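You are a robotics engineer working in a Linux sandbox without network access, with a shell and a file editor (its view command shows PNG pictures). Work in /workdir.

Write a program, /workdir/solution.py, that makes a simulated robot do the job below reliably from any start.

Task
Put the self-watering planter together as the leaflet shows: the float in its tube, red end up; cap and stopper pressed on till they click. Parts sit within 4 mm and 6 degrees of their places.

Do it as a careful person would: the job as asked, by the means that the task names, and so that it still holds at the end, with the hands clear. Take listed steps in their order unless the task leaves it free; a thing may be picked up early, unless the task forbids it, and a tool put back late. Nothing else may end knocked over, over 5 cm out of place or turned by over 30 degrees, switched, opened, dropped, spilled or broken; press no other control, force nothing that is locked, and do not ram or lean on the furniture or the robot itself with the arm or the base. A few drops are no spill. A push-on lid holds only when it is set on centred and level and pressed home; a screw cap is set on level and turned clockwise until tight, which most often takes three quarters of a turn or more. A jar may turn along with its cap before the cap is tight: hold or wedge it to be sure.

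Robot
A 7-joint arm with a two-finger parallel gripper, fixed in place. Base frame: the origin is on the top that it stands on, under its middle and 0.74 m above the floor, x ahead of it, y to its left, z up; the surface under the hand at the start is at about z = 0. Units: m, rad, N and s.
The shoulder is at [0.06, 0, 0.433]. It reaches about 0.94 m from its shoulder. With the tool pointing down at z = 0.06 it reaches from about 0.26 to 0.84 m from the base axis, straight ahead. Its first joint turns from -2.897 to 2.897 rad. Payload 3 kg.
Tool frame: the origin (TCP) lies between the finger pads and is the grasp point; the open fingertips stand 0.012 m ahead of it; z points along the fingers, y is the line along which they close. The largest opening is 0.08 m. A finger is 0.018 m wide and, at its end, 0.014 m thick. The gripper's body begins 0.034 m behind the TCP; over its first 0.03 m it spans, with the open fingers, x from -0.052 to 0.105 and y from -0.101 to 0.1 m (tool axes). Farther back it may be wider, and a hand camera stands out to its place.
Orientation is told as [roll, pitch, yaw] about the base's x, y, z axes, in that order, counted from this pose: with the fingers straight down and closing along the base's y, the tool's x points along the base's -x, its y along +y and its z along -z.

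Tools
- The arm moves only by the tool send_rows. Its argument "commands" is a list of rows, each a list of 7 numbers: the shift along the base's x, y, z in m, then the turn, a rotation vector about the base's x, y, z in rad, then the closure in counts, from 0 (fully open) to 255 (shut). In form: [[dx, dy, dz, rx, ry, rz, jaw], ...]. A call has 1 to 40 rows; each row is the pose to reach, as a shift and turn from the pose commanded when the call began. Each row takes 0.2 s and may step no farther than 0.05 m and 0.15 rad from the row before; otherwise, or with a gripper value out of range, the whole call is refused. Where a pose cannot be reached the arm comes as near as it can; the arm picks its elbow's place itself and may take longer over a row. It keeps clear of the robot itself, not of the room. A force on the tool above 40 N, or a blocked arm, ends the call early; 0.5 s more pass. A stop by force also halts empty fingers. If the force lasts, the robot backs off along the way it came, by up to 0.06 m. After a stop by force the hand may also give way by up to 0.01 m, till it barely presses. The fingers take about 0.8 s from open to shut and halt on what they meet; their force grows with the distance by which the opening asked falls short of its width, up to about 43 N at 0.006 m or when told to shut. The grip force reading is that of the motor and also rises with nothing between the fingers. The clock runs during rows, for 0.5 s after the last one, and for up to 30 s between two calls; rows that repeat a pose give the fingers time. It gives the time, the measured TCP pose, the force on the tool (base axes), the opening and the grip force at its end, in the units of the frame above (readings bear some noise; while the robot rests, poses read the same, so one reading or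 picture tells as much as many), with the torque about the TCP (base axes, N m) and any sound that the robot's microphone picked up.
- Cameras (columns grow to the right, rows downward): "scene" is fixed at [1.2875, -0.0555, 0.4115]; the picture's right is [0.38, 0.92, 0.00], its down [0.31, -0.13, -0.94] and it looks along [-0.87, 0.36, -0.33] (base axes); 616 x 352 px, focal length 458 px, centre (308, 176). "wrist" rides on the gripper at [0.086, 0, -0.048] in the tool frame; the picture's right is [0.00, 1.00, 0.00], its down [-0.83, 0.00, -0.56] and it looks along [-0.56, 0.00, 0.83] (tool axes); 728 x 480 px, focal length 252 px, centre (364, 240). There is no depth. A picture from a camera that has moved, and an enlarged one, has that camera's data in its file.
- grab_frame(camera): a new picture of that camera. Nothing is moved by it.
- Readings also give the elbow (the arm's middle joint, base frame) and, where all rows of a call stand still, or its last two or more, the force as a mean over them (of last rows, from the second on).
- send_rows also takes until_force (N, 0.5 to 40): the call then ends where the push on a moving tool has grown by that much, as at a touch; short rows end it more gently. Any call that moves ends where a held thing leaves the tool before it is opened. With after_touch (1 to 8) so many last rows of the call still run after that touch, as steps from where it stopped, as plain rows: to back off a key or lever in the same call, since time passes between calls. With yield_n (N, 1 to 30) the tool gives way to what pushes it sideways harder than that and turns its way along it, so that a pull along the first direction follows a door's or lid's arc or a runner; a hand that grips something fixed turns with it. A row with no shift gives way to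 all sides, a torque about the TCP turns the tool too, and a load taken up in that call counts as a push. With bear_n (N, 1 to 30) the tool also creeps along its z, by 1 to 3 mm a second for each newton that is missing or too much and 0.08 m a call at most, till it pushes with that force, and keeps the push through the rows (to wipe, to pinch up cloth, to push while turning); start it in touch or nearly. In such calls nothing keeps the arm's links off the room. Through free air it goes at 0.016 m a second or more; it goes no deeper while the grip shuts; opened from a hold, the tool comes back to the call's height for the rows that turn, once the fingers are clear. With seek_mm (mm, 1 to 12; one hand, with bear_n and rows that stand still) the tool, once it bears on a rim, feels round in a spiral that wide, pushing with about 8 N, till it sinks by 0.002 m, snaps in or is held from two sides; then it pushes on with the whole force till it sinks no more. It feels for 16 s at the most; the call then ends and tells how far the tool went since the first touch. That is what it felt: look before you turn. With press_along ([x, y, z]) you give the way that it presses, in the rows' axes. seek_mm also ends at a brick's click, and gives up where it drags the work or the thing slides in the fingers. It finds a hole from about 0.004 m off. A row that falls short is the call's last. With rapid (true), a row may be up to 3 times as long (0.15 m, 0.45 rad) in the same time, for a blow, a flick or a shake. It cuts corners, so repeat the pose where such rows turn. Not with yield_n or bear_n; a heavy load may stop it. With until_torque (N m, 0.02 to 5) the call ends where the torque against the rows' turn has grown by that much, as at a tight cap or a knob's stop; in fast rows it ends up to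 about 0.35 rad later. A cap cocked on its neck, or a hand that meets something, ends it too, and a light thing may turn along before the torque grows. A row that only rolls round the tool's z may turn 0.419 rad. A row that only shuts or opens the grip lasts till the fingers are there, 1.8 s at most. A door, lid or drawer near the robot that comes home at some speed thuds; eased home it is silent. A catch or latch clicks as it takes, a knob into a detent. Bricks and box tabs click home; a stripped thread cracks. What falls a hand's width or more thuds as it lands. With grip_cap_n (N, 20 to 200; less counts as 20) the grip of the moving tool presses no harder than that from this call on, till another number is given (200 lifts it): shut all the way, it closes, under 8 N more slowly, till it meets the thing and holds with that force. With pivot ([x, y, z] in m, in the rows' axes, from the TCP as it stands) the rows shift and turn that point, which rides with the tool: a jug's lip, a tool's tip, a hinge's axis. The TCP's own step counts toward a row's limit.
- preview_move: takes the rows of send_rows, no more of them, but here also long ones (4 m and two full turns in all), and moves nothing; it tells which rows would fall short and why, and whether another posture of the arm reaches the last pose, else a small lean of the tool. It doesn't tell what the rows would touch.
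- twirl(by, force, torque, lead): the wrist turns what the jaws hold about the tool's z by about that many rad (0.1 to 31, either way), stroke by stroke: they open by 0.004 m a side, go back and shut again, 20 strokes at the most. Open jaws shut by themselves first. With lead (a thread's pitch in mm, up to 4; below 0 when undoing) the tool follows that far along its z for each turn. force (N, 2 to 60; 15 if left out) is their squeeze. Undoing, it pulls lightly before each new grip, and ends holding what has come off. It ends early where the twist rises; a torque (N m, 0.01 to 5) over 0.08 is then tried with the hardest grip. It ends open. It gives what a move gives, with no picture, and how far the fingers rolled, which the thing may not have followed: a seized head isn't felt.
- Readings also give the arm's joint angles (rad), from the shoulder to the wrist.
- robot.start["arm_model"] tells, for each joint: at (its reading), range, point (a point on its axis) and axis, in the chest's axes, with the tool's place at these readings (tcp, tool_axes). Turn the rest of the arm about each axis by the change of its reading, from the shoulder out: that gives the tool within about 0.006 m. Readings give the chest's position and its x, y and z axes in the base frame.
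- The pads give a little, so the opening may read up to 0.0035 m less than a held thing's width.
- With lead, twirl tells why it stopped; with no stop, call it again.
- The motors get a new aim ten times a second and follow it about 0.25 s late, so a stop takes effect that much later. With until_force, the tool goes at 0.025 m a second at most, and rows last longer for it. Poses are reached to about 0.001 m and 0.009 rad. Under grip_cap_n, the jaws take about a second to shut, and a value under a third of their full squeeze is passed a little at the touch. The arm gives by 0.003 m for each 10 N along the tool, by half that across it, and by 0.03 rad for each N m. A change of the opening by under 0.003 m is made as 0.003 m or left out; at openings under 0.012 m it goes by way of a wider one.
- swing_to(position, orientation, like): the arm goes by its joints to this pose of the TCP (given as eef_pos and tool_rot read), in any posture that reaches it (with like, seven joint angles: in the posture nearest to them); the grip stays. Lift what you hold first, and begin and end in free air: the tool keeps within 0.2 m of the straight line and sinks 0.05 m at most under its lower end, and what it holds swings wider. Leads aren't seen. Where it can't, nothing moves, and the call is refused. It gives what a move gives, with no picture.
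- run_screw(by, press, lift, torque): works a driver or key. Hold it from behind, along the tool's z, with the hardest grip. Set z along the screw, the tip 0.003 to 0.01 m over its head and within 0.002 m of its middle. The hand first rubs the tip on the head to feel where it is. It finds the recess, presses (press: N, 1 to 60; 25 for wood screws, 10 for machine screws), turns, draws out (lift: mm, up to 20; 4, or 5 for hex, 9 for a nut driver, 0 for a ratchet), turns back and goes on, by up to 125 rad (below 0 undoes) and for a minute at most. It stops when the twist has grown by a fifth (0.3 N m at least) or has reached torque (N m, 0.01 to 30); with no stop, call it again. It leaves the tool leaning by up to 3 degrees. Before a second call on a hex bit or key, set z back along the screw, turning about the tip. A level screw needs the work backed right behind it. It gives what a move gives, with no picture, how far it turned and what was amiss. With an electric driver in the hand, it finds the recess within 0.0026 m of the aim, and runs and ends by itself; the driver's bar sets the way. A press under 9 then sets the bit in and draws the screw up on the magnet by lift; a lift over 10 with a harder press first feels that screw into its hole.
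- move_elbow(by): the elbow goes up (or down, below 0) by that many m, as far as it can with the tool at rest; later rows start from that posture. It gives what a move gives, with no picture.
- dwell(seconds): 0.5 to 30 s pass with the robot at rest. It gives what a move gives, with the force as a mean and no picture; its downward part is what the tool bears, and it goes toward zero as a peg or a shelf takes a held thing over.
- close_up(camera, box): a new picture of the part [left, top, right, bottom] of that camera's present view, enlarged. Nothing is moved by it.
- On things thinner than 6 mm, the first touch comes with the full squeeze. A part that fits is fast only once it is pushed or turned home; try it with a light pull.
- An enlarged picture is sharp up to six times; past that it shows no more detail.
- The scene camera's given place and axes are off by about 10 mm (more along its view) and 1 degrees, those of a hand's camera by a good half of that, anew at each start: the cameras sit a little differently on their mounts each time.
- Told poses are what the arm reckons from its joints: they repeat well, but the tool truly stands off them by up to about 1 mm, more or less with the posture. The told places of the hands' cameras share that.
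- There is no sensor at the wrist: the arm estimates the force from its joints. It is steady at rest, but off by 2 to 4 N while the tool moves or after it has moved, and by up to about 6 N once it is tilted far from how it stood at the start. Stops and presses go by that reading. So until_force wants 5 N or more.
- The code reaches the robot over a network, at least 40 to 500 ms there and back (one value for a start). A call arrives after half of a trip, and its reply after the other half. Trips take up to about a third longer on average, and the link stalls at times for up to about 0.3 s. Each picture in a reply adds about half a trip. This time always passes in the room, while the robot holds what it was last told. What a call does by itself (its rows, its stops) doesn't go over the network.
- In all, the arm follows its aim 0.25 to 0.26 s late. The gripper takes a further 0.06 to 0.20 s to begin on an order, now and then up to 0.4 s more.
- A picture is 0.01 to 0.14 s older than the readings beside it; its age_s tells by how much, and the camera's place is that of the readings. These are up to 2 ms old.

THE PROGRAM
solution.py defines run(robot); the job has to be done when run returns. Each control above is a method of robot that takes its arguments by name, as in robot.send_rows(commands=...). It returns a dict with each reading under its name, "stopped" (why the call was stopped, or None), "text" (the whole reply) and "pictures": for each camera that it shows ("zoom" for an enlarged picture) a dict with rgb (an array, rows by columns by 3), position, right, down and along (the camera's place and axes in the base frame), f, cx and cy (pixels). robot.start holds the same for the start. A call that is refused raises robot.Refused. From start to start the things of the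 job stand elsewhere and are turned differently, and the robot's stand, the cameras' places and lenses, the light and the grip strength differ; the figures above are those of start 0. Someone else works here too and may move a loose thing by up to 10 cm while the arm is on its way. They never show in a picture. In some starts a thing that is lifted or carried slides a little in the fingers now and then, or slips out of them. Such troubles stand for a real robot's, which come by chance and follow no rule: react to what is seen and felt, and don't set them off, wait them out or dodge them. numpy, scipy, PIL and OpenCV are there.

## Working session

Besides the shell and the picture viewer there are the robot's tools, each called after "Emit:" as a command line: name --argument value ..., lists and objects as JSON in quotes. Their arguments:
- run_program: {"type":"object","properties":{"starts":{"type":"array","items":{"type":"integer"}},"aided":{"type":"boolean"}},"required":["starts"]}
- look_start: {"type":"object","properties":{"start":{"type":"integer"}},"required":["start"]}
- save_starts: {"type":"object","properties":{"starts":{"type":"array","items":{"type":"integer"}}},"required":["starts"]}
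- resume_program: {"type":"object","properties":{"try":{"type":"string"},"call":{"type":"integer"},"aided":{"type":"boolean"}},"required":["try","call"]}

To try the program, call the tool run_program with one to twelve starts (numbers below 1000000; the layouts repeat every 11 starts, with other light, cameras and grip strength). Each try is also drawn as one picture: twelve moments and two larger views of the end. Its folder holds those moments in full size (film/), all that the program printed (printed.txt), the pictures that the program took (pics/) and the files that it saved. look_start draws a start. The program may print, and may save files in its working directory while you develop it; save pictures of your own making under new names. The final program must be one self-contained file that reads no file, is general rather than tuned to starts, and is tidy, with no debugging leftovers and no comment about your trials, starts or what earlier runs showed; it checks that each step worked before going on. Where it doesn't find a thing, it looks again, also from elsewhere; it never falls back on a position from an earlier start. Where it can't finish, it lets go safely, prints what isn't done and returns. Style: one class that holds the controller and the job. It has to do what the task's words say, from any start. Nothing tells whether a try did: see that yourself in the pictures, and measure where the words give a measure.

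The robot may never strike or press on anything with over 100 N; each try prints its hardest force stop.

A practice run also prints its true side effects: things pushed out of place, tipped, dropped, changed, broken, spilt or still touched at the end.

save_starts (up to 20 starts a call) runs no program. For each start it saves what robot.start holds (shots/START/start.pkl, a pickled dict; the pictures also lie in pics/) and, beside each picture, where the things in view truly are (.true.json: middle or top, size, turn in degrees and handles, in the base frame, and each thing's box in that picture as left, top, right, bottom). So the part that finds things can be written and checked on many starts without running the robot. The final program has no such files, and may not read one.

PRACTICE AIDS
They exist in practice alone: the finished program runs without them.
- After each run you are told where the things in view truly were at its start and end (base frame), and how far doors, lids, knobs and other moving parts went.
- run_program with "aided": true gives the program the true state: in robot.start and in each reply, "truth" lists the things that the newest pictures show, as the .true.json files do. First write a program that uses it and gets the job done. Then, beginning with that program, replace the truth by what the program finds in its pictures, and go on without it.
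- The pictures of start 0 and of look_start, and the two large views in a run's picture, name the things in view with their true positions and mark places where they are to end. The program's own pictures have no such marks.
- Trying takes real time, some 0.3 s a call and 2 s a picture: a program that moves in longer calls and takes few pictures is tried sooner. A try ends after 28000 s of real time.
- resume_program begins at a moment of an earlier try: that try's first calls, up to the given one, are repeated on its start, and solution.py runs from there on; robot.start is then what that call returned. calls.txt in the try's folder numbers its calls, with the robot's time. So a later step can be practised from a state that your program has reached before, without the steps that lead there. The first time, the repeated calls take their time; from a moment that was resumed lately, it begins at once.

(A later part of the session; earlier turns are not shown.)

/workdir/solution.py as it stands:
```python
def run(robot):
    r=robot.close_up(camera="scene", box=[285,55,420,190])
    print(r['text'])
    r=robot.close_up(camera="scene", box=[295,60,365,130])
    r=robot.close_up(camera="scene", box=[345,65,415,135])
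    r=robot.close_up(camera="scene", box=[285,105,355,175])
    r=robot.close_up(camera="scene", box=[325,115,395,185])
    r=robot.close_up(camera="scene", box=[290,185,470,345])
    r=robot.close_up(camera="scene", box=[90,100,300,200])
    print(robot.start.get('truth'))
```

Emit:
run_program --starts '[0]' --aided true

```text
start 0: the program ran to its end; ended at 5 s after 7 calls; force stops 0; side effects: none; picture: runs/002_start0/film.png
truly, at the start (base frame, m): planter trough middle [0.443, 0.282, 0.035], turned 2.0 degrees; planter deck middle [0.131, 0.299, 0.012], turned 24.0 degrees; gauge tube middle [0.645, 0.235, 0.061], turned 0.0 degrees; gauge float middle [0.705, 0.235, 0.053], turned 0.0 degrees; net basket middle [0.635, 0.315, 0.032], turned 0.0 degrees; seedling plug middle [0.775, 0.315, 0.056], turned 0.0 degrees; net basket middle [0.707, 0.315, 0.032], turned 0.0 degrees; seedling plug middle [0.838, 0.315, 0.056], turned 0.0 degrees; filler stopper middle [0.835, 0.235, 0.021], turned 0.0 degrees; gauge cap middle [0.77, 0.235, 0.016], turned 0.0 degrees; seedling board middle [0.735, 0.28, 0.018], turned 0.0 degrees
truly, at the end (base frame, m): planter trough middle [0.443, 0.282, 0.035], turned 2.0 degrees; planter deck middle [0.131, 0.299, 0.012], turned 24.0 degrees; gauge tube middle [0.645, 0.235, 0.061], turned 0.0 degrees; gauge float middle [0.705, 0.235, 0.053], turned 0.0 degrees; net basket middle [0.635, 0.315, 0.032], turned 0.0 degrees; seedling plug middle [0.775, 0.315, 0.056], turned 0.0 degrees; net basket middle [0.707, 0.315, 0.032], turned 0.0 degrees; seedling plug middle [0.838, 0.315, 0.056], turned 0.0 degrees; filler stopper middle [0.835, 0.235, 0.021], turned 0.0 degrees; gauge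 cap middle [0.77, 0.235, 0.016], turned 0.0 degrees; seedling board middle [0.735, 0.28, 0.018], turned 0.0 degrees
2.61 times; it has an f, cx and cy of its own
[{'name': 'planter trough', 'centre': [0.443, 0.282, 0.035], 'size': [0.27, 0.1, 0.07], 'yaw': 2.0, 'tilt': 0, 'foot_top_z': [0.0, 0.07]}, {'name': 'planter deck', 'centre': [0.131, 0.299, 0.012], 'size': [0.256, 0.086, 0.024], 'yaw': 24.0, 'tilt': 0, 'foot_top_z': [0.0, 0.024]}, {'name': 'gauge tube', 'centre': [0.645, 0.235, 0.061], 'size': [0.031, 0.029, 0.104], 'yaw': 0.0, 'tilt': 0, 'foot_top_z': [0.009, 0.113]}, {'name': 'gauge float', 'centre': [0.705, 0.235, 0.053], 'size': [0.014, 0.014, 0.088], 'yaw': 0.0, 'tilt': 0, 'foot_top_z': [0.009, 0.097]}, {'name': 'net basket', 'centre': [0.635, 0.315, 0.032], 'size': [0.058, 0.058, 0.046], 'yaw': 0.0, 'tilt': 0, 'foot_top_z': [0.009, 0.055]}, {'name': 'seedling plug', 'centre': [0.775, 0.315, 0.056], 'size': [0.037, 0.068, 0.095], 'yaw': 0.0, 'tilt': 0, 'foot_top_z': [0.009, 0.104]}, {'name': 'net basket', 'centre': [0.707, 0.315, 0.032], 'size': [0.058, 0.058, 0.046], 'yaw': 0.0, 'tilt': 0, 'foot_top_z': [0.009, 0.055]}, {'name': 'seedling plug', 'centre': [0.838, 0.315, 0.056], 'size': [0.037, 0.068, 0.095], 'yaw': 0.0, 'tilt': 0, 'foot_top_z': [0.009, 0.104]}, {'name': 'filler stopper', 'centre': [0.835, 0.235, 0.021], 'size': [0.031, 0.031, 0.024], 'yaw': 0.0, 'tilt': 0, 'foot_top_z': [0.009, 0.033]}, {'name': 'gauge cap', 'centre': [0.77, 0.235, 0.016], 'size': [0.03, 0.03, 0.014], 'yaw': 0.0, 'tilt': 0, 'foot_top_z': [0.009, 0.023]}, {'name': 'seedling board', 'centre': [0.735, 0.28, 0.018], 'size': [0.27, 0.16, 0.035], 'yaw': 0.0, 'tilt': 0, 'foot_top_z': [0.0, 0.035]}]
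```

```bash
cd /workdir; ls -R runs/002_start0; cat runs/002_start0/calls.txt; cat runs/002_start0/pics/001*.json; python3 -c "
from PIL import Image
import glob
fs=sorted(glob.glob('runs/002_start0/pics/*zoom*.png'))
for f in fs: print(f,Image.open(f).size)
"
```

```text
runs/002_start0:
calls.txt
film
film.png
pics
printed.txt
solution.py

runs/002_start0/film:
00_0s.png
01_0s.png
02_0s.png
03_0s.png
04_0s.png
05_0s.png
06_5s.png
07_5s.png
08_5s.png
09_5s.png
10_5s.png
11_5s.png

runs/002_start0/pics:
000_scene.json
000_scene.png
000_wrist.json
000_wrist.png
001_zoom.json
001_zoom.png
002_zoom.json
002_zoom.png
003_zoom.json
003_zoom.png
004_zoom.json
004_zoom.png
005_zoom.json
005_zoom.png
006_zoom.json
006_zoom.png
007_zoom.json
007_zoom.png
1 0.3 s close_up
2 0.9 s close_up
3 1.6 s close_up
4 2.3 s close_up
5 3.0 s close_up
6 3.8 s close_up
7 4.5 s close_up
{"position": [1.2875, -0.0555, 0.4115], "right": [0.3832, 0.9236, 0.0], "down": [0.3081, -0.1278, -0.9427], "along": [-0.8707, 0.3613, -0.3336], "f": 1193.8, "cx": 192.0, "cy": 315.5, "age_s": 0.052}runs/002_start0/pics/001_zoom.png (616, 352)
runs/002_start0/pics/002_zoom.png (616, 352)
runs/002_start0/pics/003_zoom.png (616, 352)
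runs/002_start0/pics/004_zoom.png (616, 352)
runs/002_start0/pics/005_zoom.png (616, 352)
runs/002_start0/pics/006_zoom.png (616, 352)
runs/002_start0/pics/007_zoom.png (616, 352)
```

View /workdir/runs/002_start0/film.png

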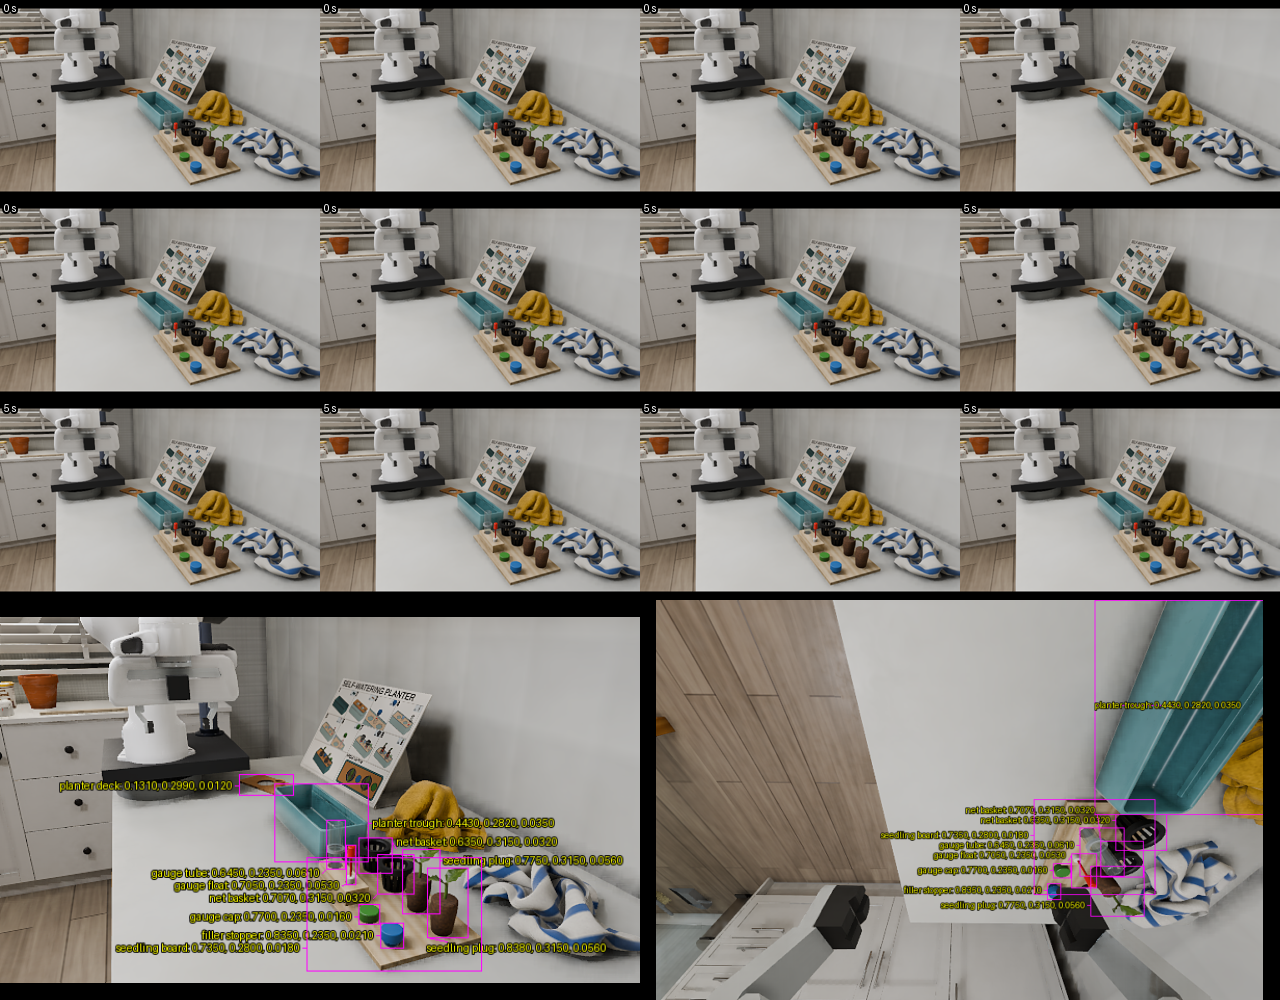

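```bash
cd /workdir; cat > mont.py <<'E'
import sys,glob
from PIL import Image, ImageDraw
def mont(fs,out,cols=2,scale=1.0):
    ims=[Image.open(f).convert('RGB') for f in fs]
    w=int(max(i.size[0] for i in ims)*scale);h=int(max(i.size[1] for i in ims)*scale)
    rows=(len(ims)+cols-1)//cols
    M=Image.new('RGB',(w*cols,h*rows))
    for k,i in enumerate(ims):
        i=i.resize((int(i.size[0]*scale),int(i.size[1]*scale)),Image.LANCZOS)
        ImageDraw.Draw(i).text((4,4),'/'.join(fs[k].split('/')[-3:]),fill=(255,0,255))
        M.paste(i,((k%cols)*w,(k//cols)*h))
    M.save(out)
if __name__=='__main__':
    mont(sys.argv[4:],sys.argv[1],int(sys.argv[2]),float(sys.argv[3]))
E
python3 mont.py v/a.png 2 1.5 runs/002_start0/pics/00[2-7]_zoom.png
```

```text
(no output)
```

View /workdir/v/a.png

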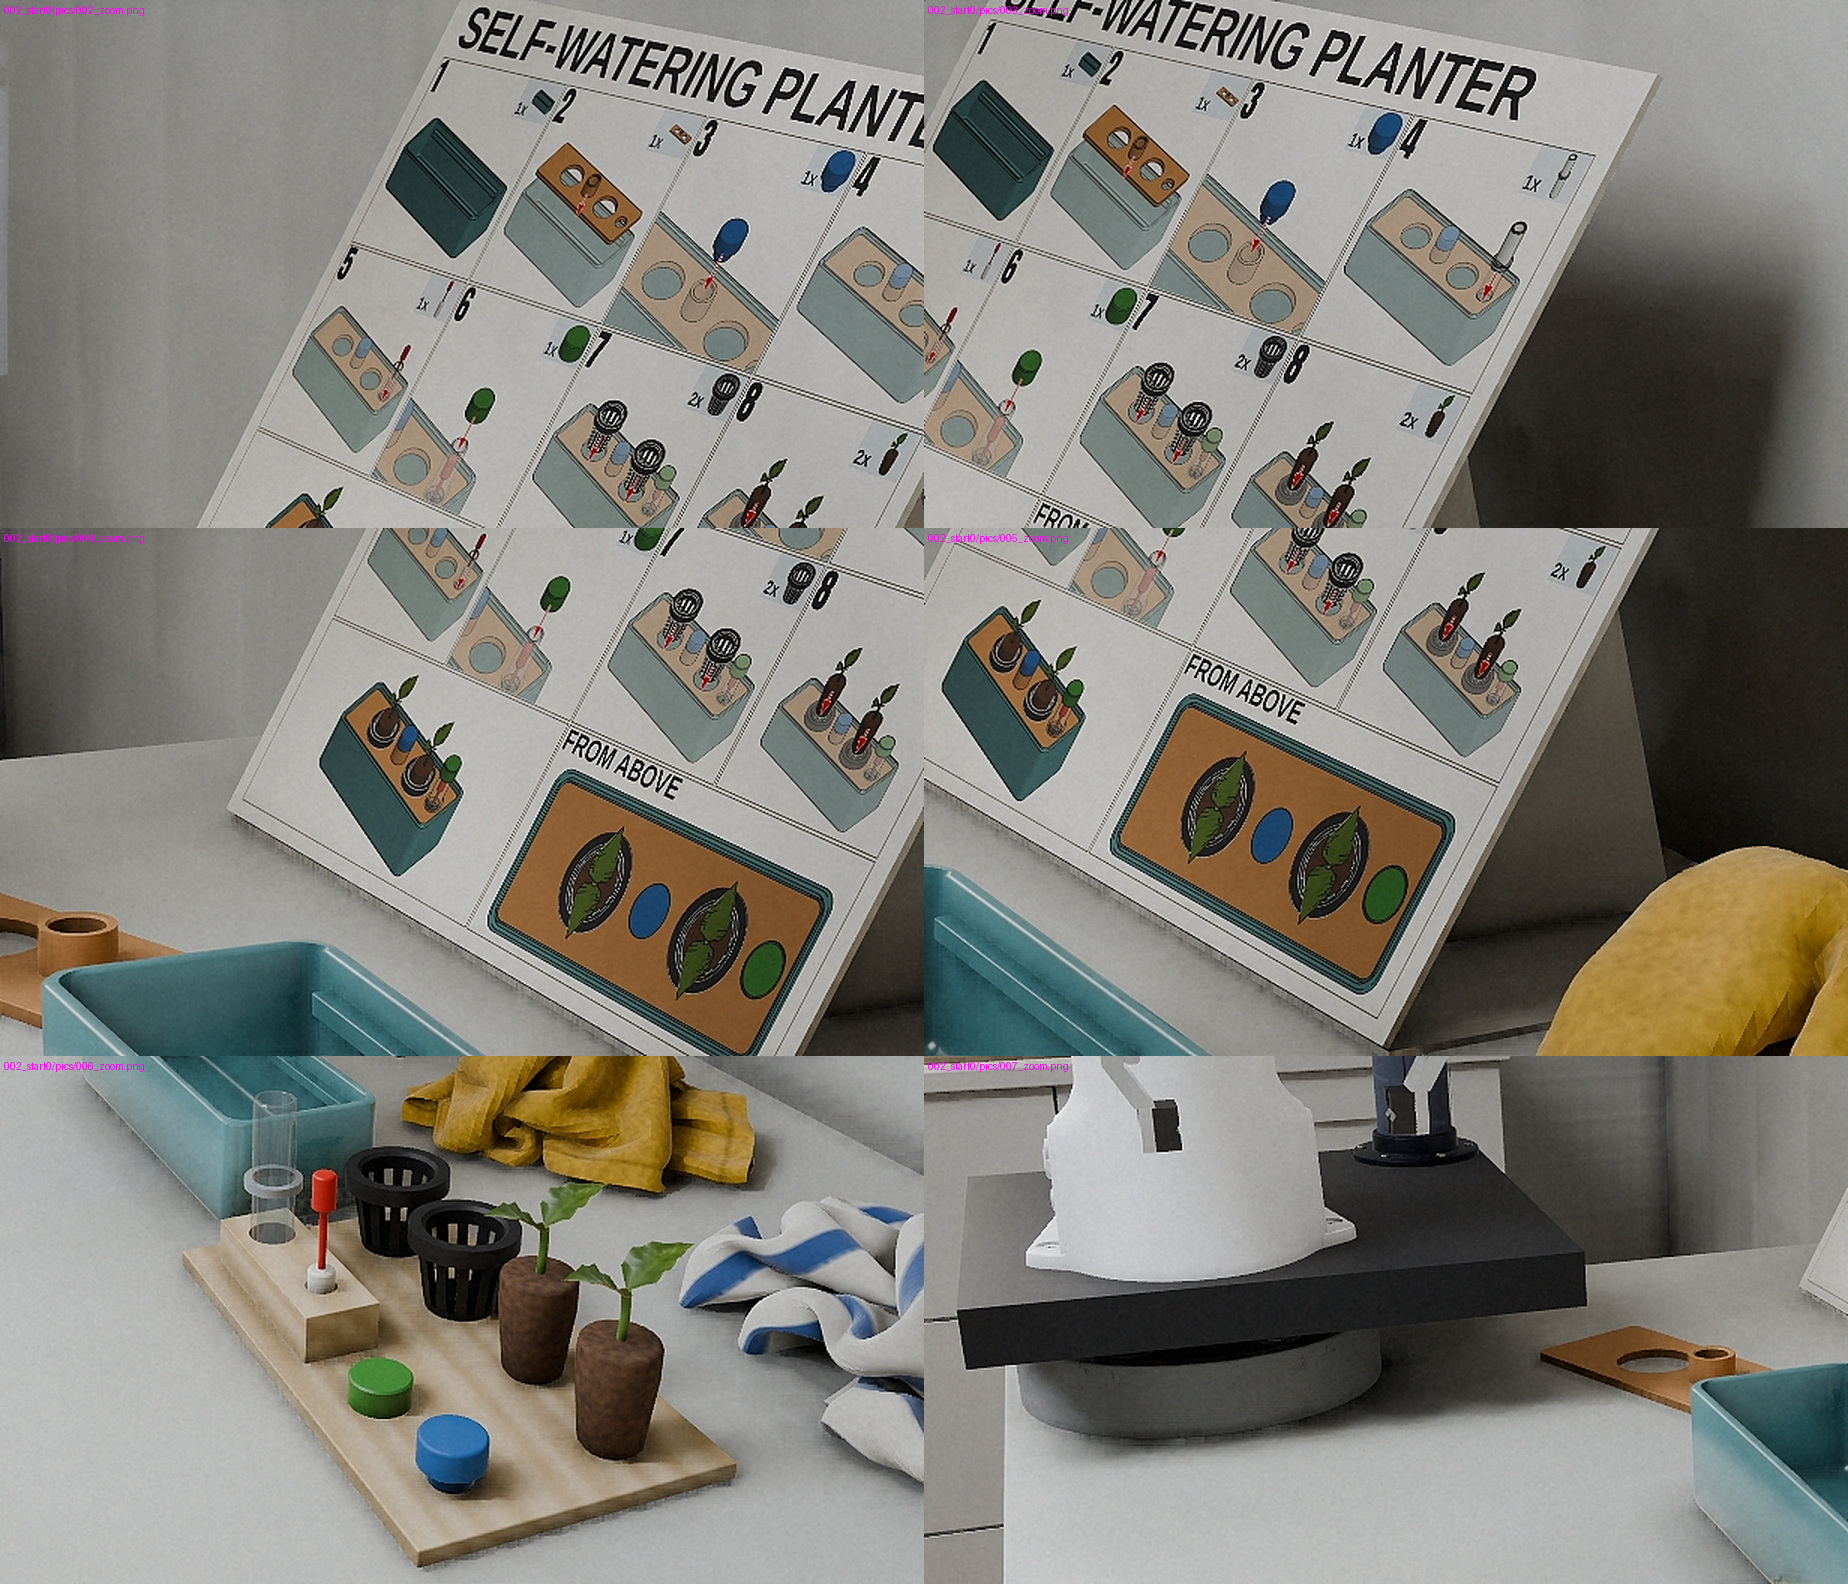

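```bash
cd /workdir; mkdir -p dev; cat > dev/base.py <<'E'
import numpy as np, cv2, pickle, json
from scipy.spatial.transform import Rotation as Rot
R0=np.diag([-1.,1.,-1.])
def rz(a): return Rot.from_rotvec([0,0,a]).as_matrix()
def down(yaw,pitch=0.): return rz(yaw)@Rot.from_rotvec([0,pitch,0]).as_matrix()@R0
class Arm:
    def __init__(s,robot):
        s.robot=robot; s.r=robot.start; s.jaw=0
        s.p,s.R=s.meas(); s.log=[]
        s.truth={}
        s.upd(s.r)
    def upd(s,r):
        if r.get('truth'): s.truth=r['truth']
    def T(s,name,k=0):
        L=[t for t in s.truth if t['name']==name]
        return L[k]
    def meas(s):
        return np.array(s.r['eef_pos']),Rot.from_euler('xyz',s.r['tool_rot']).as_matrix()@R0
    def send(s,rows,**kw):
        s.r=s.robot.send_rows(commands=[[float(v) for v in r] for r in rows],**kw); s.upd(s.r)
        if s.r['stopped']:
            print('STOP',s.r['stopped']); s.p,s.R=s.meas()
        else:
            s.p=s.p+np.array(rows[-1][:3]); s.R=Rot.from_rotvec(rows[-1][3:6]).as_matrix()@s.R
        return s.r
    def move(s,p,R=None,step=0.04,turn=0.13,hold=0,**kw):
        R=s.R if R is None else R
        d=np.array(p)-s.p; w=Rot.from_matrix(R@s.R.T).as_rotvec()
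        n=int(max(1,np.ceil(np.linalg.norm(d)/step),np.ceil(np.linalg.norm(w)/turn)))
        rows=[[*(d*k/n),*(w*k/n),s.jaw] for k in range(1,n+1)]
        rows+=[rows[-1]]*hold
        return s.send(rows,**kw)
    def grip(s,gap,**kw):
        s.jaw=float(np.clip(255*(1-gap/0.08),0,255))
        return s.send([[0,0,0,0,0,0,s.jaw]],**kw)
    def say(s,tag=''):
        p,R=s.meas(); r=s.r
        print(tag,'t',r['time'],'p',p,'err',np.round((p-s.p)*1e3,1),'rot',r['tool_rot'],'F',r['wrist_force'],'T',r['torque'],'gap',r['finger_gap'],r['grip_force'],'q',r['joint angles'])
    def keep(s,tag,r=None):
        r=r or s.r
        s.log.append(dict(tag=tag,pics=r['pictures'],pos=s.r['eef_pos'],rot=s.r['tool_rot'],truth=s.truth,gap=s.r['finger_gap']))
    def save(s): pickle.dump(s.log,open('log.pkl','wb'))
E
cat > dev/e1.py <<'E'
def run(robot):
    a=Arm(robot)
    deck=np.array(a.T('planter deck')['centre']); dy=np.radians(a.T('planter deck')['yaw'])
    tr=np.array(a.T('planter trough')['centre'])
    tube=np.array(a.T('gauge tube')['centre'])
    r=a.move([0.45,0.15,0.33],down(0.3)); print(r['text']); print(r.keys(), r['pictures'].keys())
    a.move([tube[0]+0.06,0.25,0.22],down(0.0),hold=2); a.say(); a.keep('b1')
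    a.move([tube[0]+0.02,0.15,0.2],down(1.57),hold=2); a.say(); a.keep('b2')
    a.move([tube[0]+0.14,0.20,0.17],down(1.57),hold=2); a.say(); a.keep('b3')
    a.move([tr[0],tr[1]+0.03,0.22],down(1.57),hold=2); a.say(); a.keep('t1')
    a.move([deck[0]+0.05,deck[1]+0.08,0.25],down(1.57),hold=2); a.say(); a.keep('d1')
    a.move([deck[0],deck[1]+0.05,0.15],down(1.57+dy),hold=2); a.say(); a.keep('d2')
    a.move([deck[0],deck[1]+0.03,0.2],down(1.57+dy),hold=2); a.say()
    a.move([deck[0],deck[1]+0.03,0.2],down(3.14+dy),hold=2); a.say(); a.keep('d3')
    print(a.r['text'])
    a.save()
E
cat dev/base.py dev/e1.py > solution.py
```

```text
(no output)
```

Emit:
run_program --starts '[0]' --aided true

```text
start 0: the program ran to its end; ended at 26 s after 9 calls; force stops 0; side effects: none; picture: runs/003_start0/film.png
truly, at the start (base frame, m): planter trough middle [0.443, 0.282, 0.035], turned 2.0 degrees; planter deck middle [0.131, 0.299, 0.012], turned 24.0 degrees; gauge tube middle [0.645, 0.235, 0.061], turned 0.0 degrees; gauge float middle [0.705, 0.235, 0.053], turned 0.0 degrees; net basket middle [0.635, 0.315, 0.032], turned 0.0 degrees; seedling plug middle [0.775, 0.315, 0.056], turned 0.0 degrees; net basket middle [0.707, 0.315, 0.032], turned 0.0 degrees; seedling plug middle [0.838, 0.315, 0.056], turned 0.0 degrees; filler stopper middle [0.835, 0.235, 0.021], turned 0.0 degrees; gauge cap middle [0.77, 0.235, 0.016], turned 0.0 degrees; seedling board middle [0.735, 0.28, 0.018], turned 0.0 degrees
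truly, at the end (base frame, m): planter trough middle [0.443, 0.282, 0.035], turned 2.0 degrees; planter deck middle [0.131, 0.299, 0.012], turned 24.0 degrees; gauge tube middle [0.645, 0.235, 0.061], turned 0.0 degrees; gauge float middle [0.705, 0.235, 0.053], turned 0.0 degrees; net basket middle [0.635, 0.315, 0.032], turned 0.0 degrees; seedling plug middle [0.775, 0.315, 0.056], turned 0.0 degrees; net basket middle [0.707, 0.315, 0.032], turned 0.0 degrees; seedling plug middle [0.838, 0.315, 0.056], turned 0.0 degrees; filler stopper middle [0.835, 0.235, 0.021], turned 0.0 degrees; gauge cap middle [0.77, 0.235, 0.016], turned 0.0 degrees; planter leaflet middle [0.144, 0.54, 0.133], turned 5.0 degrees
 0.1
joint angles: [0.229, -0.241, 0.143, 2.623, 0.044, 0.754, 0.035]
elbow: [0.0611, 0.0119, 0.759]
joints allow a turn about the tool's z of: [2.094, -3.84]
chest position: [-0.0002, -0.0, 0.4327]
chest axes: [[1.0, 0.0001, 0.0], [-0.0001, 1.0, 0.0], [0.0, 0.0, 1.0]]
dict_keys(['stopped', 'text', 'time', 'eef_pos', 'tool_rot', 'wrist_force', 'torque', 'finger_gap', 'grip_force', 'joint angles', 'elbow', "joints allow a turn about the tool's z of", 'chest position', 'chest axes', 'truth', 'pictures']) dict_keys([])
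 t 4.7 p [0.7047 0.2499 0.2194] err [-0.3 -0.1 -0.6] rot [0.002, 0.002, -0.002] F [-0.9, -0.8, -2.0] T [0.13, 0.0, -0.05] gap 0.0801 0.0 q [0.286, 0.691, 0.096, 1.623, -0.08, 0.833, 0.417]
 t 8.7 p [0.6652 0.1503 0.1997] err [ 0.2  0.3 -0.3] rot [-0.001, -0.002, 1.567] F [-2.1, 0.4, -2.2] T [-0.13, -0.11, -0.03] gap 0.0801 0.0 q [-0.113, 0.586, 0.37, 1.925, -0.318, 0.688, -1.119]
 t 10.8 p [0.7845 0.2    0.1697] err [-0.5  0.  -0.3] rot [-0.001, 0.0, 1.567] F [-0.2, 0.0, 0.3] T [-0.09, 0.01, -0.06] gap 0.0801 0.2 q [0.049, 1.005, 0.321, 1.237, -0.333, 0.951, -1.145]
 t 14.3 p [0.4425 0.3115 0.2192] err [-0.5 -0.5 -0.8] rot [-0.001, -0.002, 1.567] F [0.2, -0.1, -1.3] T [-0.08, 0.04, -0.17] gap 0.0801 0.1 q [0.14, 0.253, 0.517, 2.417, -0.251, 0.515, -0.705]
 t 17.1 p [0.1812 0.3786 0.2498] err [ 0.2 -0.4 -0.2] rot [-0.001, -0.002, 1.567] F [0.9, -0.7, -1.2] T [-0.03, 0.26, -0.12] gap 0.0801 0.1 q [0.449, -0.131, 0.85, 2.731, 0.204, 0.504, -0.452]
 t 19.3 p [0.1309 0.3492 0.1497] err [-0.1  0.2 -0.3] rot [0.0, 0.002, 1.986] F [0.6, 0.2, -0.7] T [-0.09, 0.07, 0.04] gap 0.0801 0.1 q [0.642, 0.248, 0.55, 2.786, -0.73, 0.194, -0.087]
 t 21.4 p [0.131  0.3285 0.2002] err [ 0.  -0.5  0.2] rot [0.0, 0.0, 1.986] F [-0.9, 1.0, -2.9] T [-0.23, 0.08, 0.02] gap 0.0801 0.1 q [0.389, -0.11, 1.061, 2.913, 0.332, 0.297, -0.859]
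 t 25.6 p [0.1309 0.3293 0.1998] err [-0.1  0.3 -0.2] rot [0.002, 0.0, -2.725] F [-1.2, 1.8, -2.9] T [-0.27, 0.01, 0.0] gap 0.0801 0.0 q [0.621, -0.08, 0.794, 2.916, 0.202, 0.286, -2.34]
time: 25.6
eef_pos: [0.1309, 0.3293, 0.1998]
tool_rot: [0.002, 0.0, -2.725]
wrist_force: [-1.2, 1.8, -2.9]
mean force: [-1.25, 1.64, -2.87]
torque: [-0.27, 0.01, 0.0]
finger_gap: 0.0801
grip_force: 0.0
joint angles: [0.621, -0.08, 0.794, 2.916, 0.202, 0.286, -2.34]
elbow: [0.0521, 0.067, 0.7532]
joints allow a turn about the tool's z of: [4.887, -1.396]
chest position: [-0.0002, -0.0, 0.4327]
chest axes: [[1.0, 0.0, 0.0], [0.0, 1.0, 0.0], [0.0, 0.0, 1.0]]
```

```bash
cd /workdir; python3 - <<'E'
s=open('dev/base.py').read()
s=s.replace("""        r=r or s.r
""","""        r=r or s.robot.grab_frame(camera='wrist'); s.upd(r)
""")
open('dev/base.py','w').write(s)
E
cat dev/base.py dev/e1.py > solution.py
```

```text
(no output)
```

Emit:
run_program --starts '[0]' --aided true

```text
start 0: the program ran to its end; ended at 31 s after 16 calls; force stops 0; side effects: none; picture: runs/004_start0/film.png
truly, at the start (base frame, m): planter trough middle [0.443, 0.282, 0.035], turned 2.0 degrees; planter deck middle [0.131, 0.299, 0.012], turned 24.0 degrees; gauge tube middle [0.645, 0.235, 0.061], turned 0.0 degrees; gauge float middle [0.705, 0.235, 0.053], turned 0.0 degrees; net basket middle [0.635, 0.315, 0.032], turned 0.0 degrees; seedling plug middle [0.775, 0.315, 0.056], turned 0.0 degrees; net basket middle [0.707, 0.315, 0.032], turned 0.0 degrees; seedling plug middle [0.838, 0.315, 0.056], turned 0.0 degrees; filler stopper middle [0.835, 0.235, 0.021], turned 0.0 degrees; gauge cap middle [0.77, 0.235, 0.016], turned 0.0 degrees; seedling board middle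 [0.735, 0.28, 0.018], turned 0.0 degrees
truly, at the end (base frame, m): planter trough middle [0.443, 0.282, 0.035], turned 2.0 degrees; planter deck middle [0.131, 0.299, 0.012], turned 24.0 degrees; gauge tube middle [0.645, 0.235, 0.061], turned 0.0 degrees; gauge float middle [0.705, 0.235, 0.053], turned 0.0 degrees; net basket middle [0.635, 0.315, 0.032], turned 0.0 degrees; seedling plug middle [0.775, 0.315, 0.056], turned 0.0 degrees; net basket middle [0.707, 0.315, 0.032], turned 0.0 degrees; seedling plug middle [0.838, 0.315, 0.056], turned 0.0 degrees; filler stopper middle [0.835, 0.235, 0.021], turned 0.0 degrees; gauge cap middle [0.77, 0.235, 0.016], turned 0.0 degrees; planter leaflet middle [0.144, 0.54, 0.133], turned 5.0 degrees
 0.0801
grip_force: 0.1
joint angles: [0.229, -0.237, 0.141, 2.618, 0.047, 0.761, 0.037]
elbow: [0.0621, 0.0119, 0.759]
joints allow a turn about the tool's z of: [2.094, -3.84]
chest position: [-0.0002, -0.0, 0.4327]
chest axes: [[1.0, 0.0001, 0.0], [-0.0001, 1.0, 0.0], [0.0, 0.0, 1.0]]
dict_keys(['stopped', 'text', 'time', 'eef_pos', 'tool_rot', 'wrist_force', 'torque', 'finger_gap', 'grip_force', 'joint angles', 'elbow', "joints allow a turn about the tool's z of", 'chest position', 'chest axes', 'truth', 'pictures']) dict_keys([])
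 t 4.7 p [0.7041 0.2499 0.2195] err [-0.9 -0.1 -0.5] rot [0.0, 0.002, 0.0] F [-1.0, -0.7, -1.8] T [0.06, 0.0, -0.09] gap 0.0801 0.0 q [0.288, 0.689, 0.096, 1.623, -0.08, 0.834, 0.417]
 t 9.4 p [0.6654 0.1498 0.2001] err [ 0.4 -0.2  0.1] rot [0.0, 0.0, 1.567] F [0.7, 1.8, -2.1] T [-0.25, 0.17, -0.01] gap 0.0801 0.1 q [-0.112, 0.585, 0.368, 1.925, -0.319, 0.686, -1.119]
 t 12.3 p [0.7855 0.1999 0.17  ] err [ 0.5 -0.1  0. ] rot [0.0, 0.002, 1.567] F [-0.8, 0.4, -1.4] T [-0.12, 0.0, 0.01] gap 0.0801 0.1 q [0.051, 1.007, 0.319, 1.23, -0.333, 0.955, -1.145]
 t 16.4 p [0.4427 0.312  0.2194] err [-0.3  0.  -0.6] rot [-0.002, 0.0, 1.567] F [-0.3, 0.9, -2.6] T [-0.21, 0.06, 0.09] gap 0.0801 0.0 q [0.143, 0.253, 0.515, 2.417, -0.255, 0.517, -0.702]
 t 20.0 p [0.1809 0.3787 0.2501] err [-0.1 -0.3  0.1] rot [0.0, 0.0, 1.567] F [-0.8, -1.1, -2.3] T [0.22, -0.07, 0.01] gap 0.0801 0.0 q [0.454, -0.131, 0.846, 2.73, 0.201, 0.508, -0.449]
 t 22.9 p [0.1306 0.3489 0.1498] err [-0.4 -0.1 -0.2] rot [0.0, 0.002, 1.99] F [0.7, 0.5, -1.6] T [-0.08, 0.17, 0.11] gap 0.0801 0.1 q [0.648, 0.246, 0.545, 2.787, -0.726, 0.192, -0.093]
 t 25.8 p [0.1312 0.3289 0.2   ] err [ 0.2 -0.1  0. ] rot [0.0, 0.0, 1.988] F [-0.1, -0.5, -1.9] T [0.04, 0.14, -0.02] gap 0.0801 0.0 q [0.396, -0.108, 1.052, 2.913, 0.328, 0.298, -0.857]
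 t 29.9 p [0.131  0.3293 0.1999] err [ 0.   0.3 -0.1] rot [0.0, 0.0, -2.723] F [-0.5, 0.7, -2.8] T [-0.18, -0.11, 0.06] gap 0.0801 0.1 q [0.625, -0.079, 0.789, 2.916, 0.199, 0.286, -2.34]
time: 29.9
eef_pos: [0.131, 0.3293, 0.1999]
tool_rot: [0.0, 0.0, -2.723]
wrist_force: [-0.5, 0.7, -2.8]
mean force: [-0.44, 0.56, -2.82]
torque: [-0.18, -0.11, 0.06]
finger_gap: 0.0801
grip_force: 0.1
joint angles: [0.625, -0.079, 0.789, 2.916, 0.199, 0.286, -2.34]
elbow: [0.0519, 0.0672, 0.7531]
joints allow a turn about the tool's z of: [4.887, -1.396]
chest position: [-0.0002, -0.0, 0.4327]
chest axes: [[1.0, 0.0, 0.0], [0.0, 1.0, 0.0], [0.0, 0.0, 1.0]]
```

```bash
cd /workdir; ls runs/004_start0 runs/004_start0/pics; python3 mont.py v/a.png 2 1.3 runs/004_start0/pics/00[1-9]_wrist.png runs/004_start0/pics/01*_wrist.png
```

```text
runs/004_start0:
calls.txt
film
film.png
log.pkl
pics
printed.txt
solution.py

runs/004_start0/pics:
000_scene.json
000_scene.png
000_wrist.json
000_wrist.png
003_wrist.json
003_wrist.png
006_wrist.json
006_wrist.png
009_wrist.json
009_wrist.png
011_wrist.json
011_wrist.png
014_wrist.json
014_wrist.png
016_wrist.json
016_wrist.png
020_wrist.json
020_wrist.png
```

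View /workdir/v/a.png

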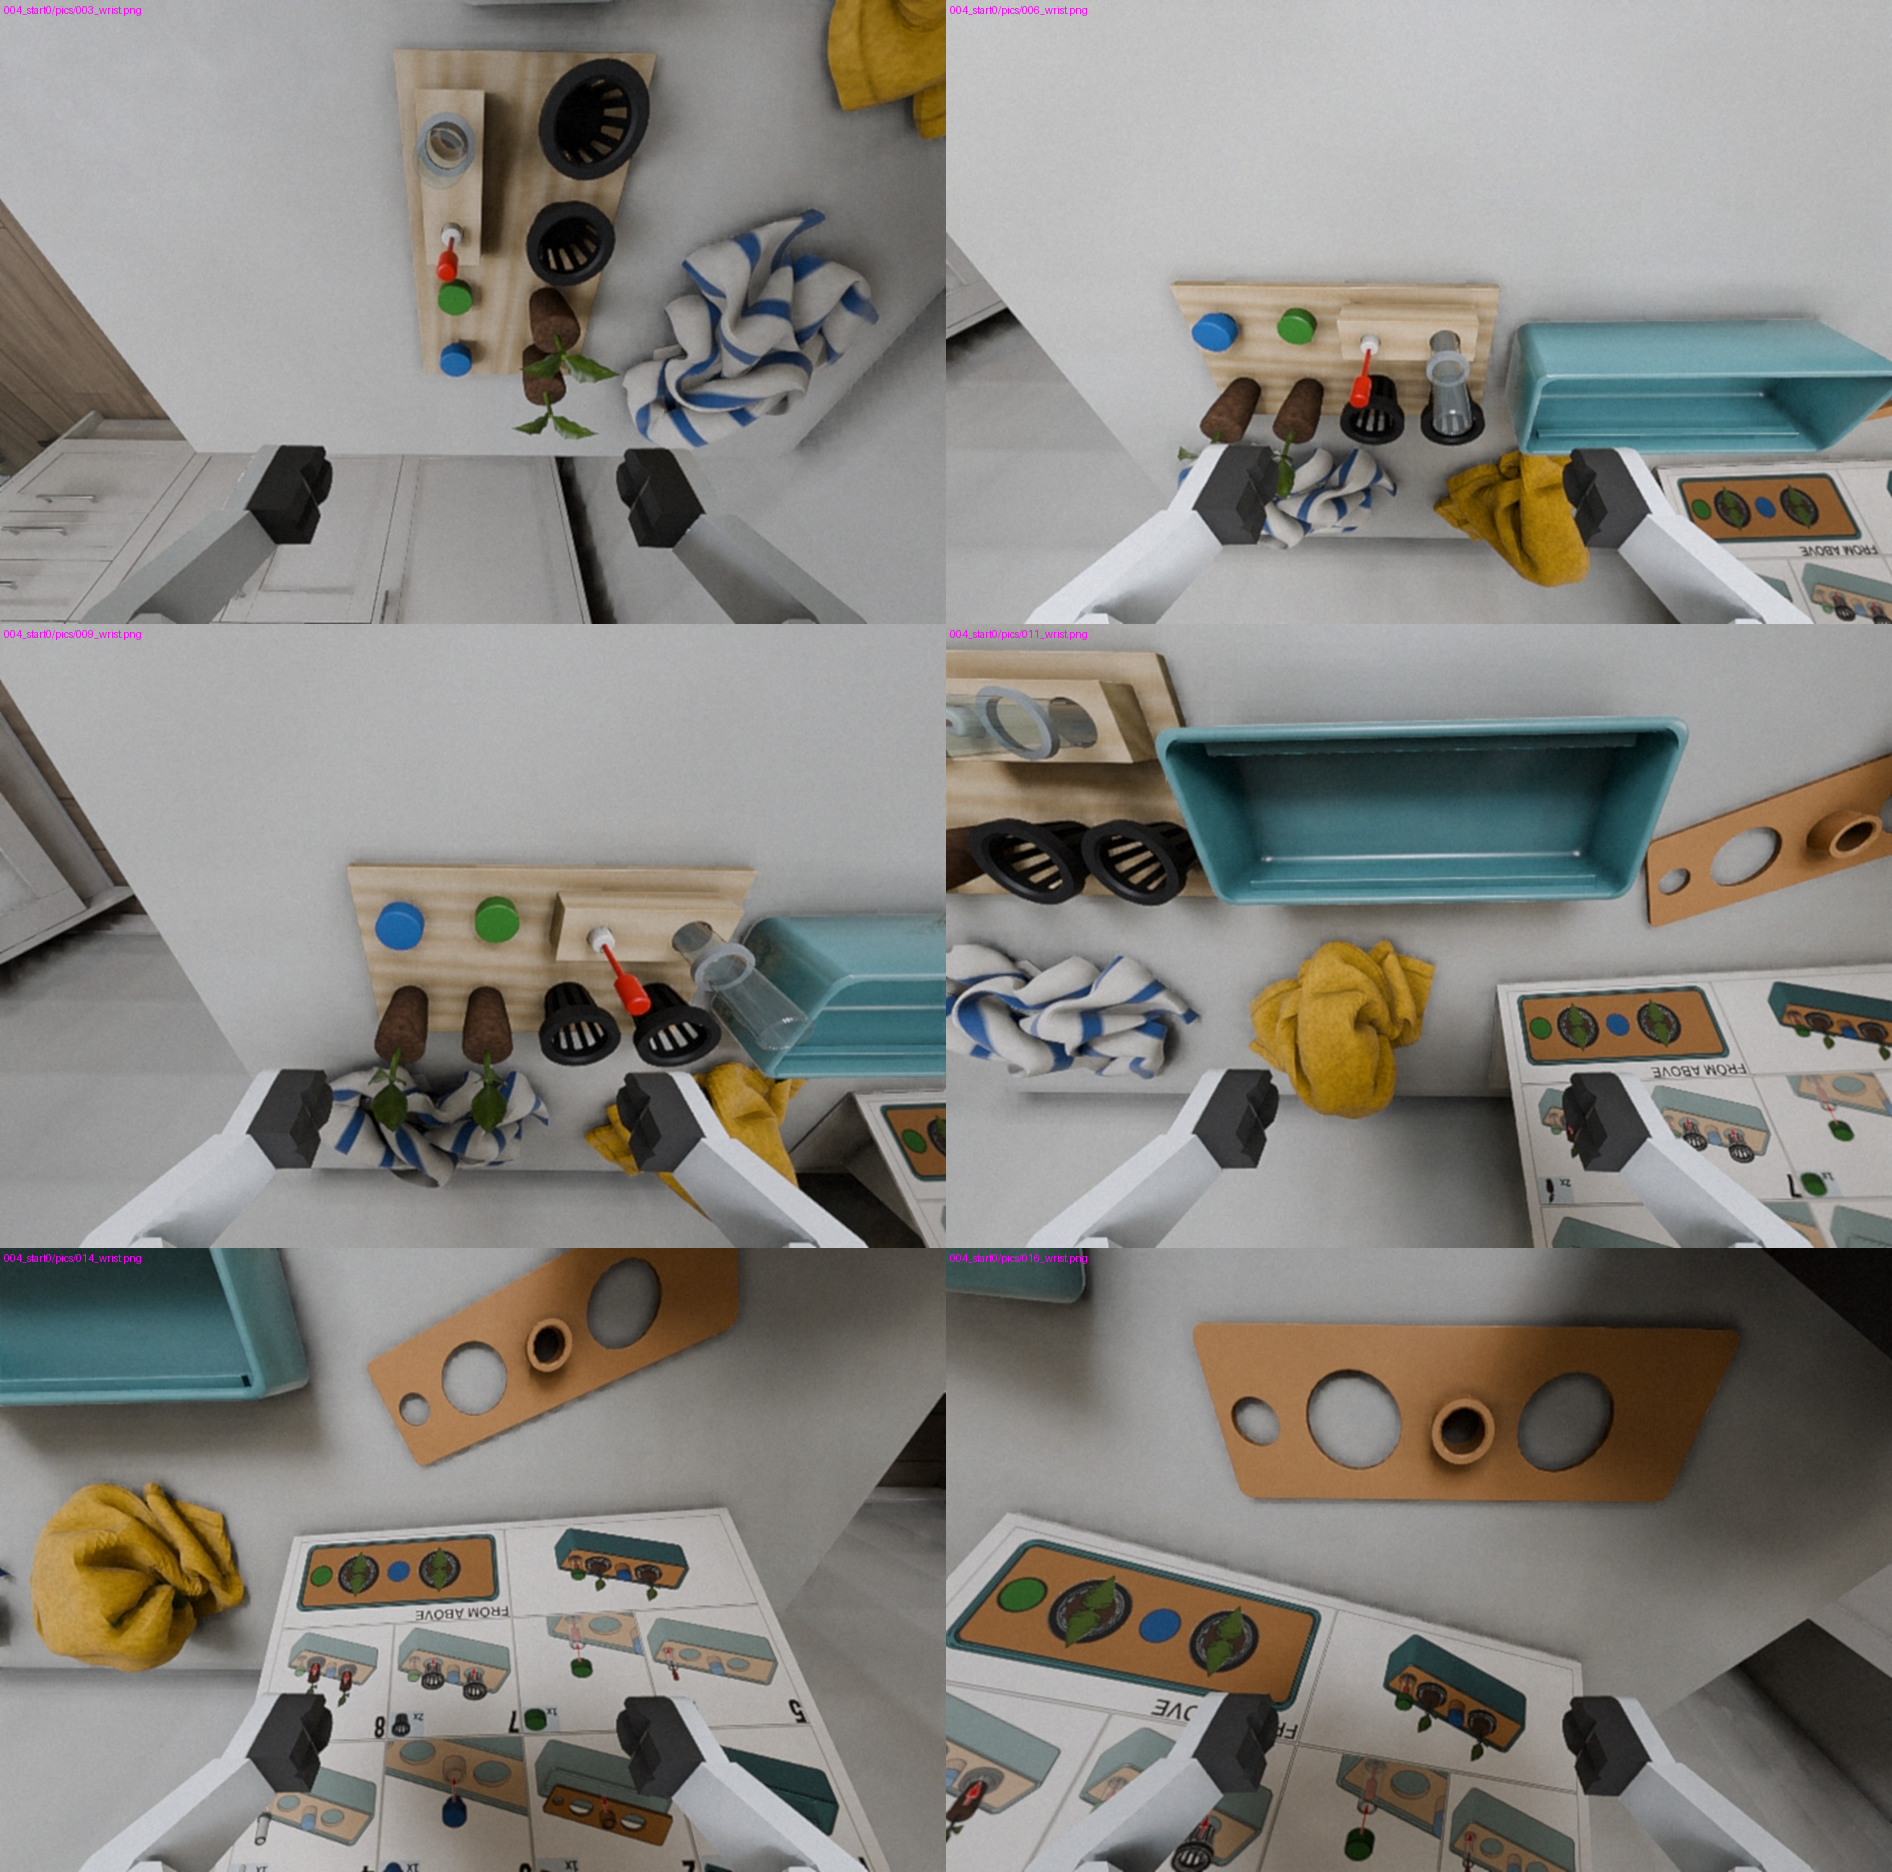

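```bash
cd /workdir; cat >> dev/base.py <<'E'
    def project(s,pic,P):
        d=np.asarray(P,float)-pic['position']
        z=d@pic['along']
        return np.stack([pic['cx']+pic['f']*(d@pic['right'])/z,pic['cy']+pic['f']*(d@pic['down'])/z],-1)
    def zoom(s,tag,pic,cam,P,size):
        u,v=s.project(pic,P); h=pic['f']*size/((np.asarray(P)-pic['position'])@pic['along'])/2
        H,W=pic['rgb'].shape[:2]
        box=[int(max(0,u-h)),int(max(0,v-h)),int(min(W,u+h)),int(min(H,v+h))]
        try: r=s.robot.close_up(camera=cam,box=box)
        except s.robot.Refused as e: print(tag,box,e); return
        s.keep(tag,r)
E
cat > dev/e2.py <<'E'
def run(robot):
    a=Arm(robot)
    C=lambda n,k=0: np.array(a0[n][k]['centre'])
    a0={}
    for t in a.truth: a0.setdefault(t['name'],[]).append(t)
    sc=robot.start['pictures']['scene']
    for n,k,sz in [('gauge tube',0,.12),('gauge float',0,.1),('net basket',1,.08),('seedling plug',1,.11),('filler stopper',0,.06),('gauge cap',0,.06)]:
        a.zoom('s_'+n,sc,'scene',C(n,k),sz)
    a.move([0.55,0.0,0.2],down(0.0),hold=2); a.zoom('hand0',sc,'scene',[0.55,0,0.27],.25)
    a.move([0.55,0.0,0.2],down(1.05),hold=2); a.zoom('hand1',sc,'scene',[0.55,0,0.27],.25)
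    a.move([0.55,0.0,0.2],down(2.6),hold=2); a.zoom('hand2',sc,'scene',[0.55,0,0.27],.25)
    a.move([0.5,0.1,0.25],down(1.57),hold=2)
    tube=C('gauge tube')
    a.move([tube[0]+0.03,0.15,0.17],down(1.57,-0.35),hold=2); a.keep('side1'); pic=a.log[-1]['pics']['wrist']
    a.zoom('w_tube',pic,'wrist',C('gauge tube'),.12)
    a.zoom('w_float',pic,'wrist',C('gauge float'),.11)
    a.move([tube[0]+0.19,0.12,0.10],down(1.57,-0.35),hold=2); a.keep('side2'); pic=a.log[-1]['pics']['wrist']
    a.zoom('w_stop',pic,'wrist',C('filler stopper'),.06)
    a.zoom('w_cap',pic,'wrist',C('gauge cap'),.06)
    a.zoom('w_plug',pic,'wrist',C('seedling plug',1),.12)
    a.move([tube[0]+0.19,0.12,0.2],down(1.57),hold=2)
    a.move([tube[0],0.235+0.086,0.2],down(1.57),hold=2);a.keep('top1'); pic=a.log[-1]['pics']['wrist']
    a.zoom('w_tubetop',pic,'wrist',C('gauge tube'),.06)
    a.zoom('w_bask',pic,'wrist',C('net basket'),.08)
    a.move([tube[0]+0.1,0.315+0.06,0.2],down(1.57),hold=2);a.keep('top2'); pic=a.log[-1]['pics']['wrist']
    a.zoom('w_bask2',pic,'wrist',C('net basket',1),.08)
    a.zoom('w_plug2',pic,'wrist',C('seedling plug',0),.10)
    tr=C('planter trough'); deck=C('planter deck')
    for i,(dx,dy,z,yaw,pt) in enumerate([(0,0.03,0.2,1.57,0),(0,-0.05,0.17,1.57,0),(0.06,0,0.22,0.3,0.2),(-0.03,0,0.22,2.9,0.2)]):
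        a.move([tr[0]+dx,tr[1]+dy,z],down(yaw,pt),hold=2);a.keep('t%d'%i); pic=a.log[-1]['pics']['wrist']
        if i<2:
            a.zoom('tz%d'%i,pic,'wrist',tr+[0.11,0,0.02],.12)
    for i,(dx,dy,z,yaw,pt) in enumerate([(0,0.03,0.2,3.3,0),(0,0.05,0.13,2.,0),(0.0,0.02,0.22,1.5,0.3),(0.06,0.04,0.18,0.6,0.0)]):
        a.move([deck[0]+dx,deck[1]+dy,z],down(yaw,pt),hold=2);a.keep('d%d'%i); pic=a.log[-1]['pics']['wrist']
        a.say()
        a.zoom('dz%d'%i,pic,'wrist',deck,.17)
    a.save()
E
cat dev/base.py dev/e2.py > solution.py
```

```text
(no output)
```

Emit:
run_program --starts '[10]' --aided true

```text
start 10: the program ran to its end; ended at 49 s after 53 calls; force stops 0; side effects: none; picture: runs/005_start10/film.png
truly, at the start (base frame, m): planter trough middle [0.427, 0.263, 0.035], turned -5.0 degrees; planter deck middle [0.08, 0.261, 0.012], turned 7.0 degrees; gauge tube middle [0.645, 0.235, 0.061], turned 0.0 degrees; gauge float middle [0.705, 0.235, 0.053], turned 0.0 degrees; net basket middle [0.635, 0.315, 0.032], turned 0.0 degrees; seedling plug middle [0.775, 0.315, 0.056], turned 0.0 degrees; net basket middle [0.707, 0.315, 0.032], turned 0.0 degrees; seedling plug middle [0.838, 0.315, 0.056], turned 0.0 degrees; filler stopper middle [0.835, 0.235, 0.021], turned 0.0 degrees; gauge cap middle [0.77, 0.235, 0.016], turned 0.0 degrees
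truly, at the end (base frame, m): planter trough middle [0.427, 0.263, 0.035], turned -5.0 degrees; planter deck middle [0.08, 0.261, 0.012], turned 7.0 degrees; gauge tube middle [0.645, 0.235, 0.061], turned 0.0 degrees; gauge float middle [0.705, 0.235, 0.053], turned 0.0 degrees; net basket middle [0.635, 0.315, 0.032], turned 0.0 degrees; seedling plug middle [0.775, 0.315, 0.056], turned 0.0 degrees; net basket middle [0.707, 0.315, 0.032], turned 0.0 degrees; seedling plug middle [0.838, 0.315, 0.056], turned 0.0 degrees; filler stopper middle [0.835, 0.235, 0.021], turned 0.0 degrees; gauge cap middle [0.77, 0.235, 0.016], turned 0.0 degrees; planter leaflet middle [0.171, 0.529, 0.133], turned -2.0 degrees
 t 40.0 p [0.0797 0.2907 0.1997] err [-0.3 -0.3 -0.3] rot [0.0, -0.001, -2.981] F [0.5, 1.9, -1.0] T [-0.2, 0.03, 0.28] gap 0.08 0.1 q [2.178, -0.218, -0.866, 3.032, -0.585, 0.3, -1.412]
 t 43.6 p [0.0804 0.3111 0.1302] err [0.4 0.1 0.2] rot [-0.002, 0.0, 2.0] F [0.5, 0.5, -0.9] T [-0.12, 0.04, 0.05] gap 0.08 0.1 q [2.155, 0.283, -0.37, 2.831, 1.152, 0.11, -1.351]
 t 46.2 p [0.0806 0.2809 0.2203] err [ 0.6 -0.1  0.3] rot [0.0, 0.299, 1.497] F [0.9, 2.2, -0.9] T [-0.24, 0.01, -0.01] gap 0.08 0.0 q [2.47, -0.344, -1.093, 2.878, -0.456, 0.794, 0.332]
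 t 49.1 p [0.1404 0.3013 0.1801] err [0.4 0.3 0.1] rot [-0.002, -0.002, 0.601] F [-0.4, 1.2, -0.1] T [-0.22, -0.05, 0.19] gap 0.08 0.1 q [2.377, -0.044, -1.136, 2.985, -0.234, 0.18, 0.871]
```

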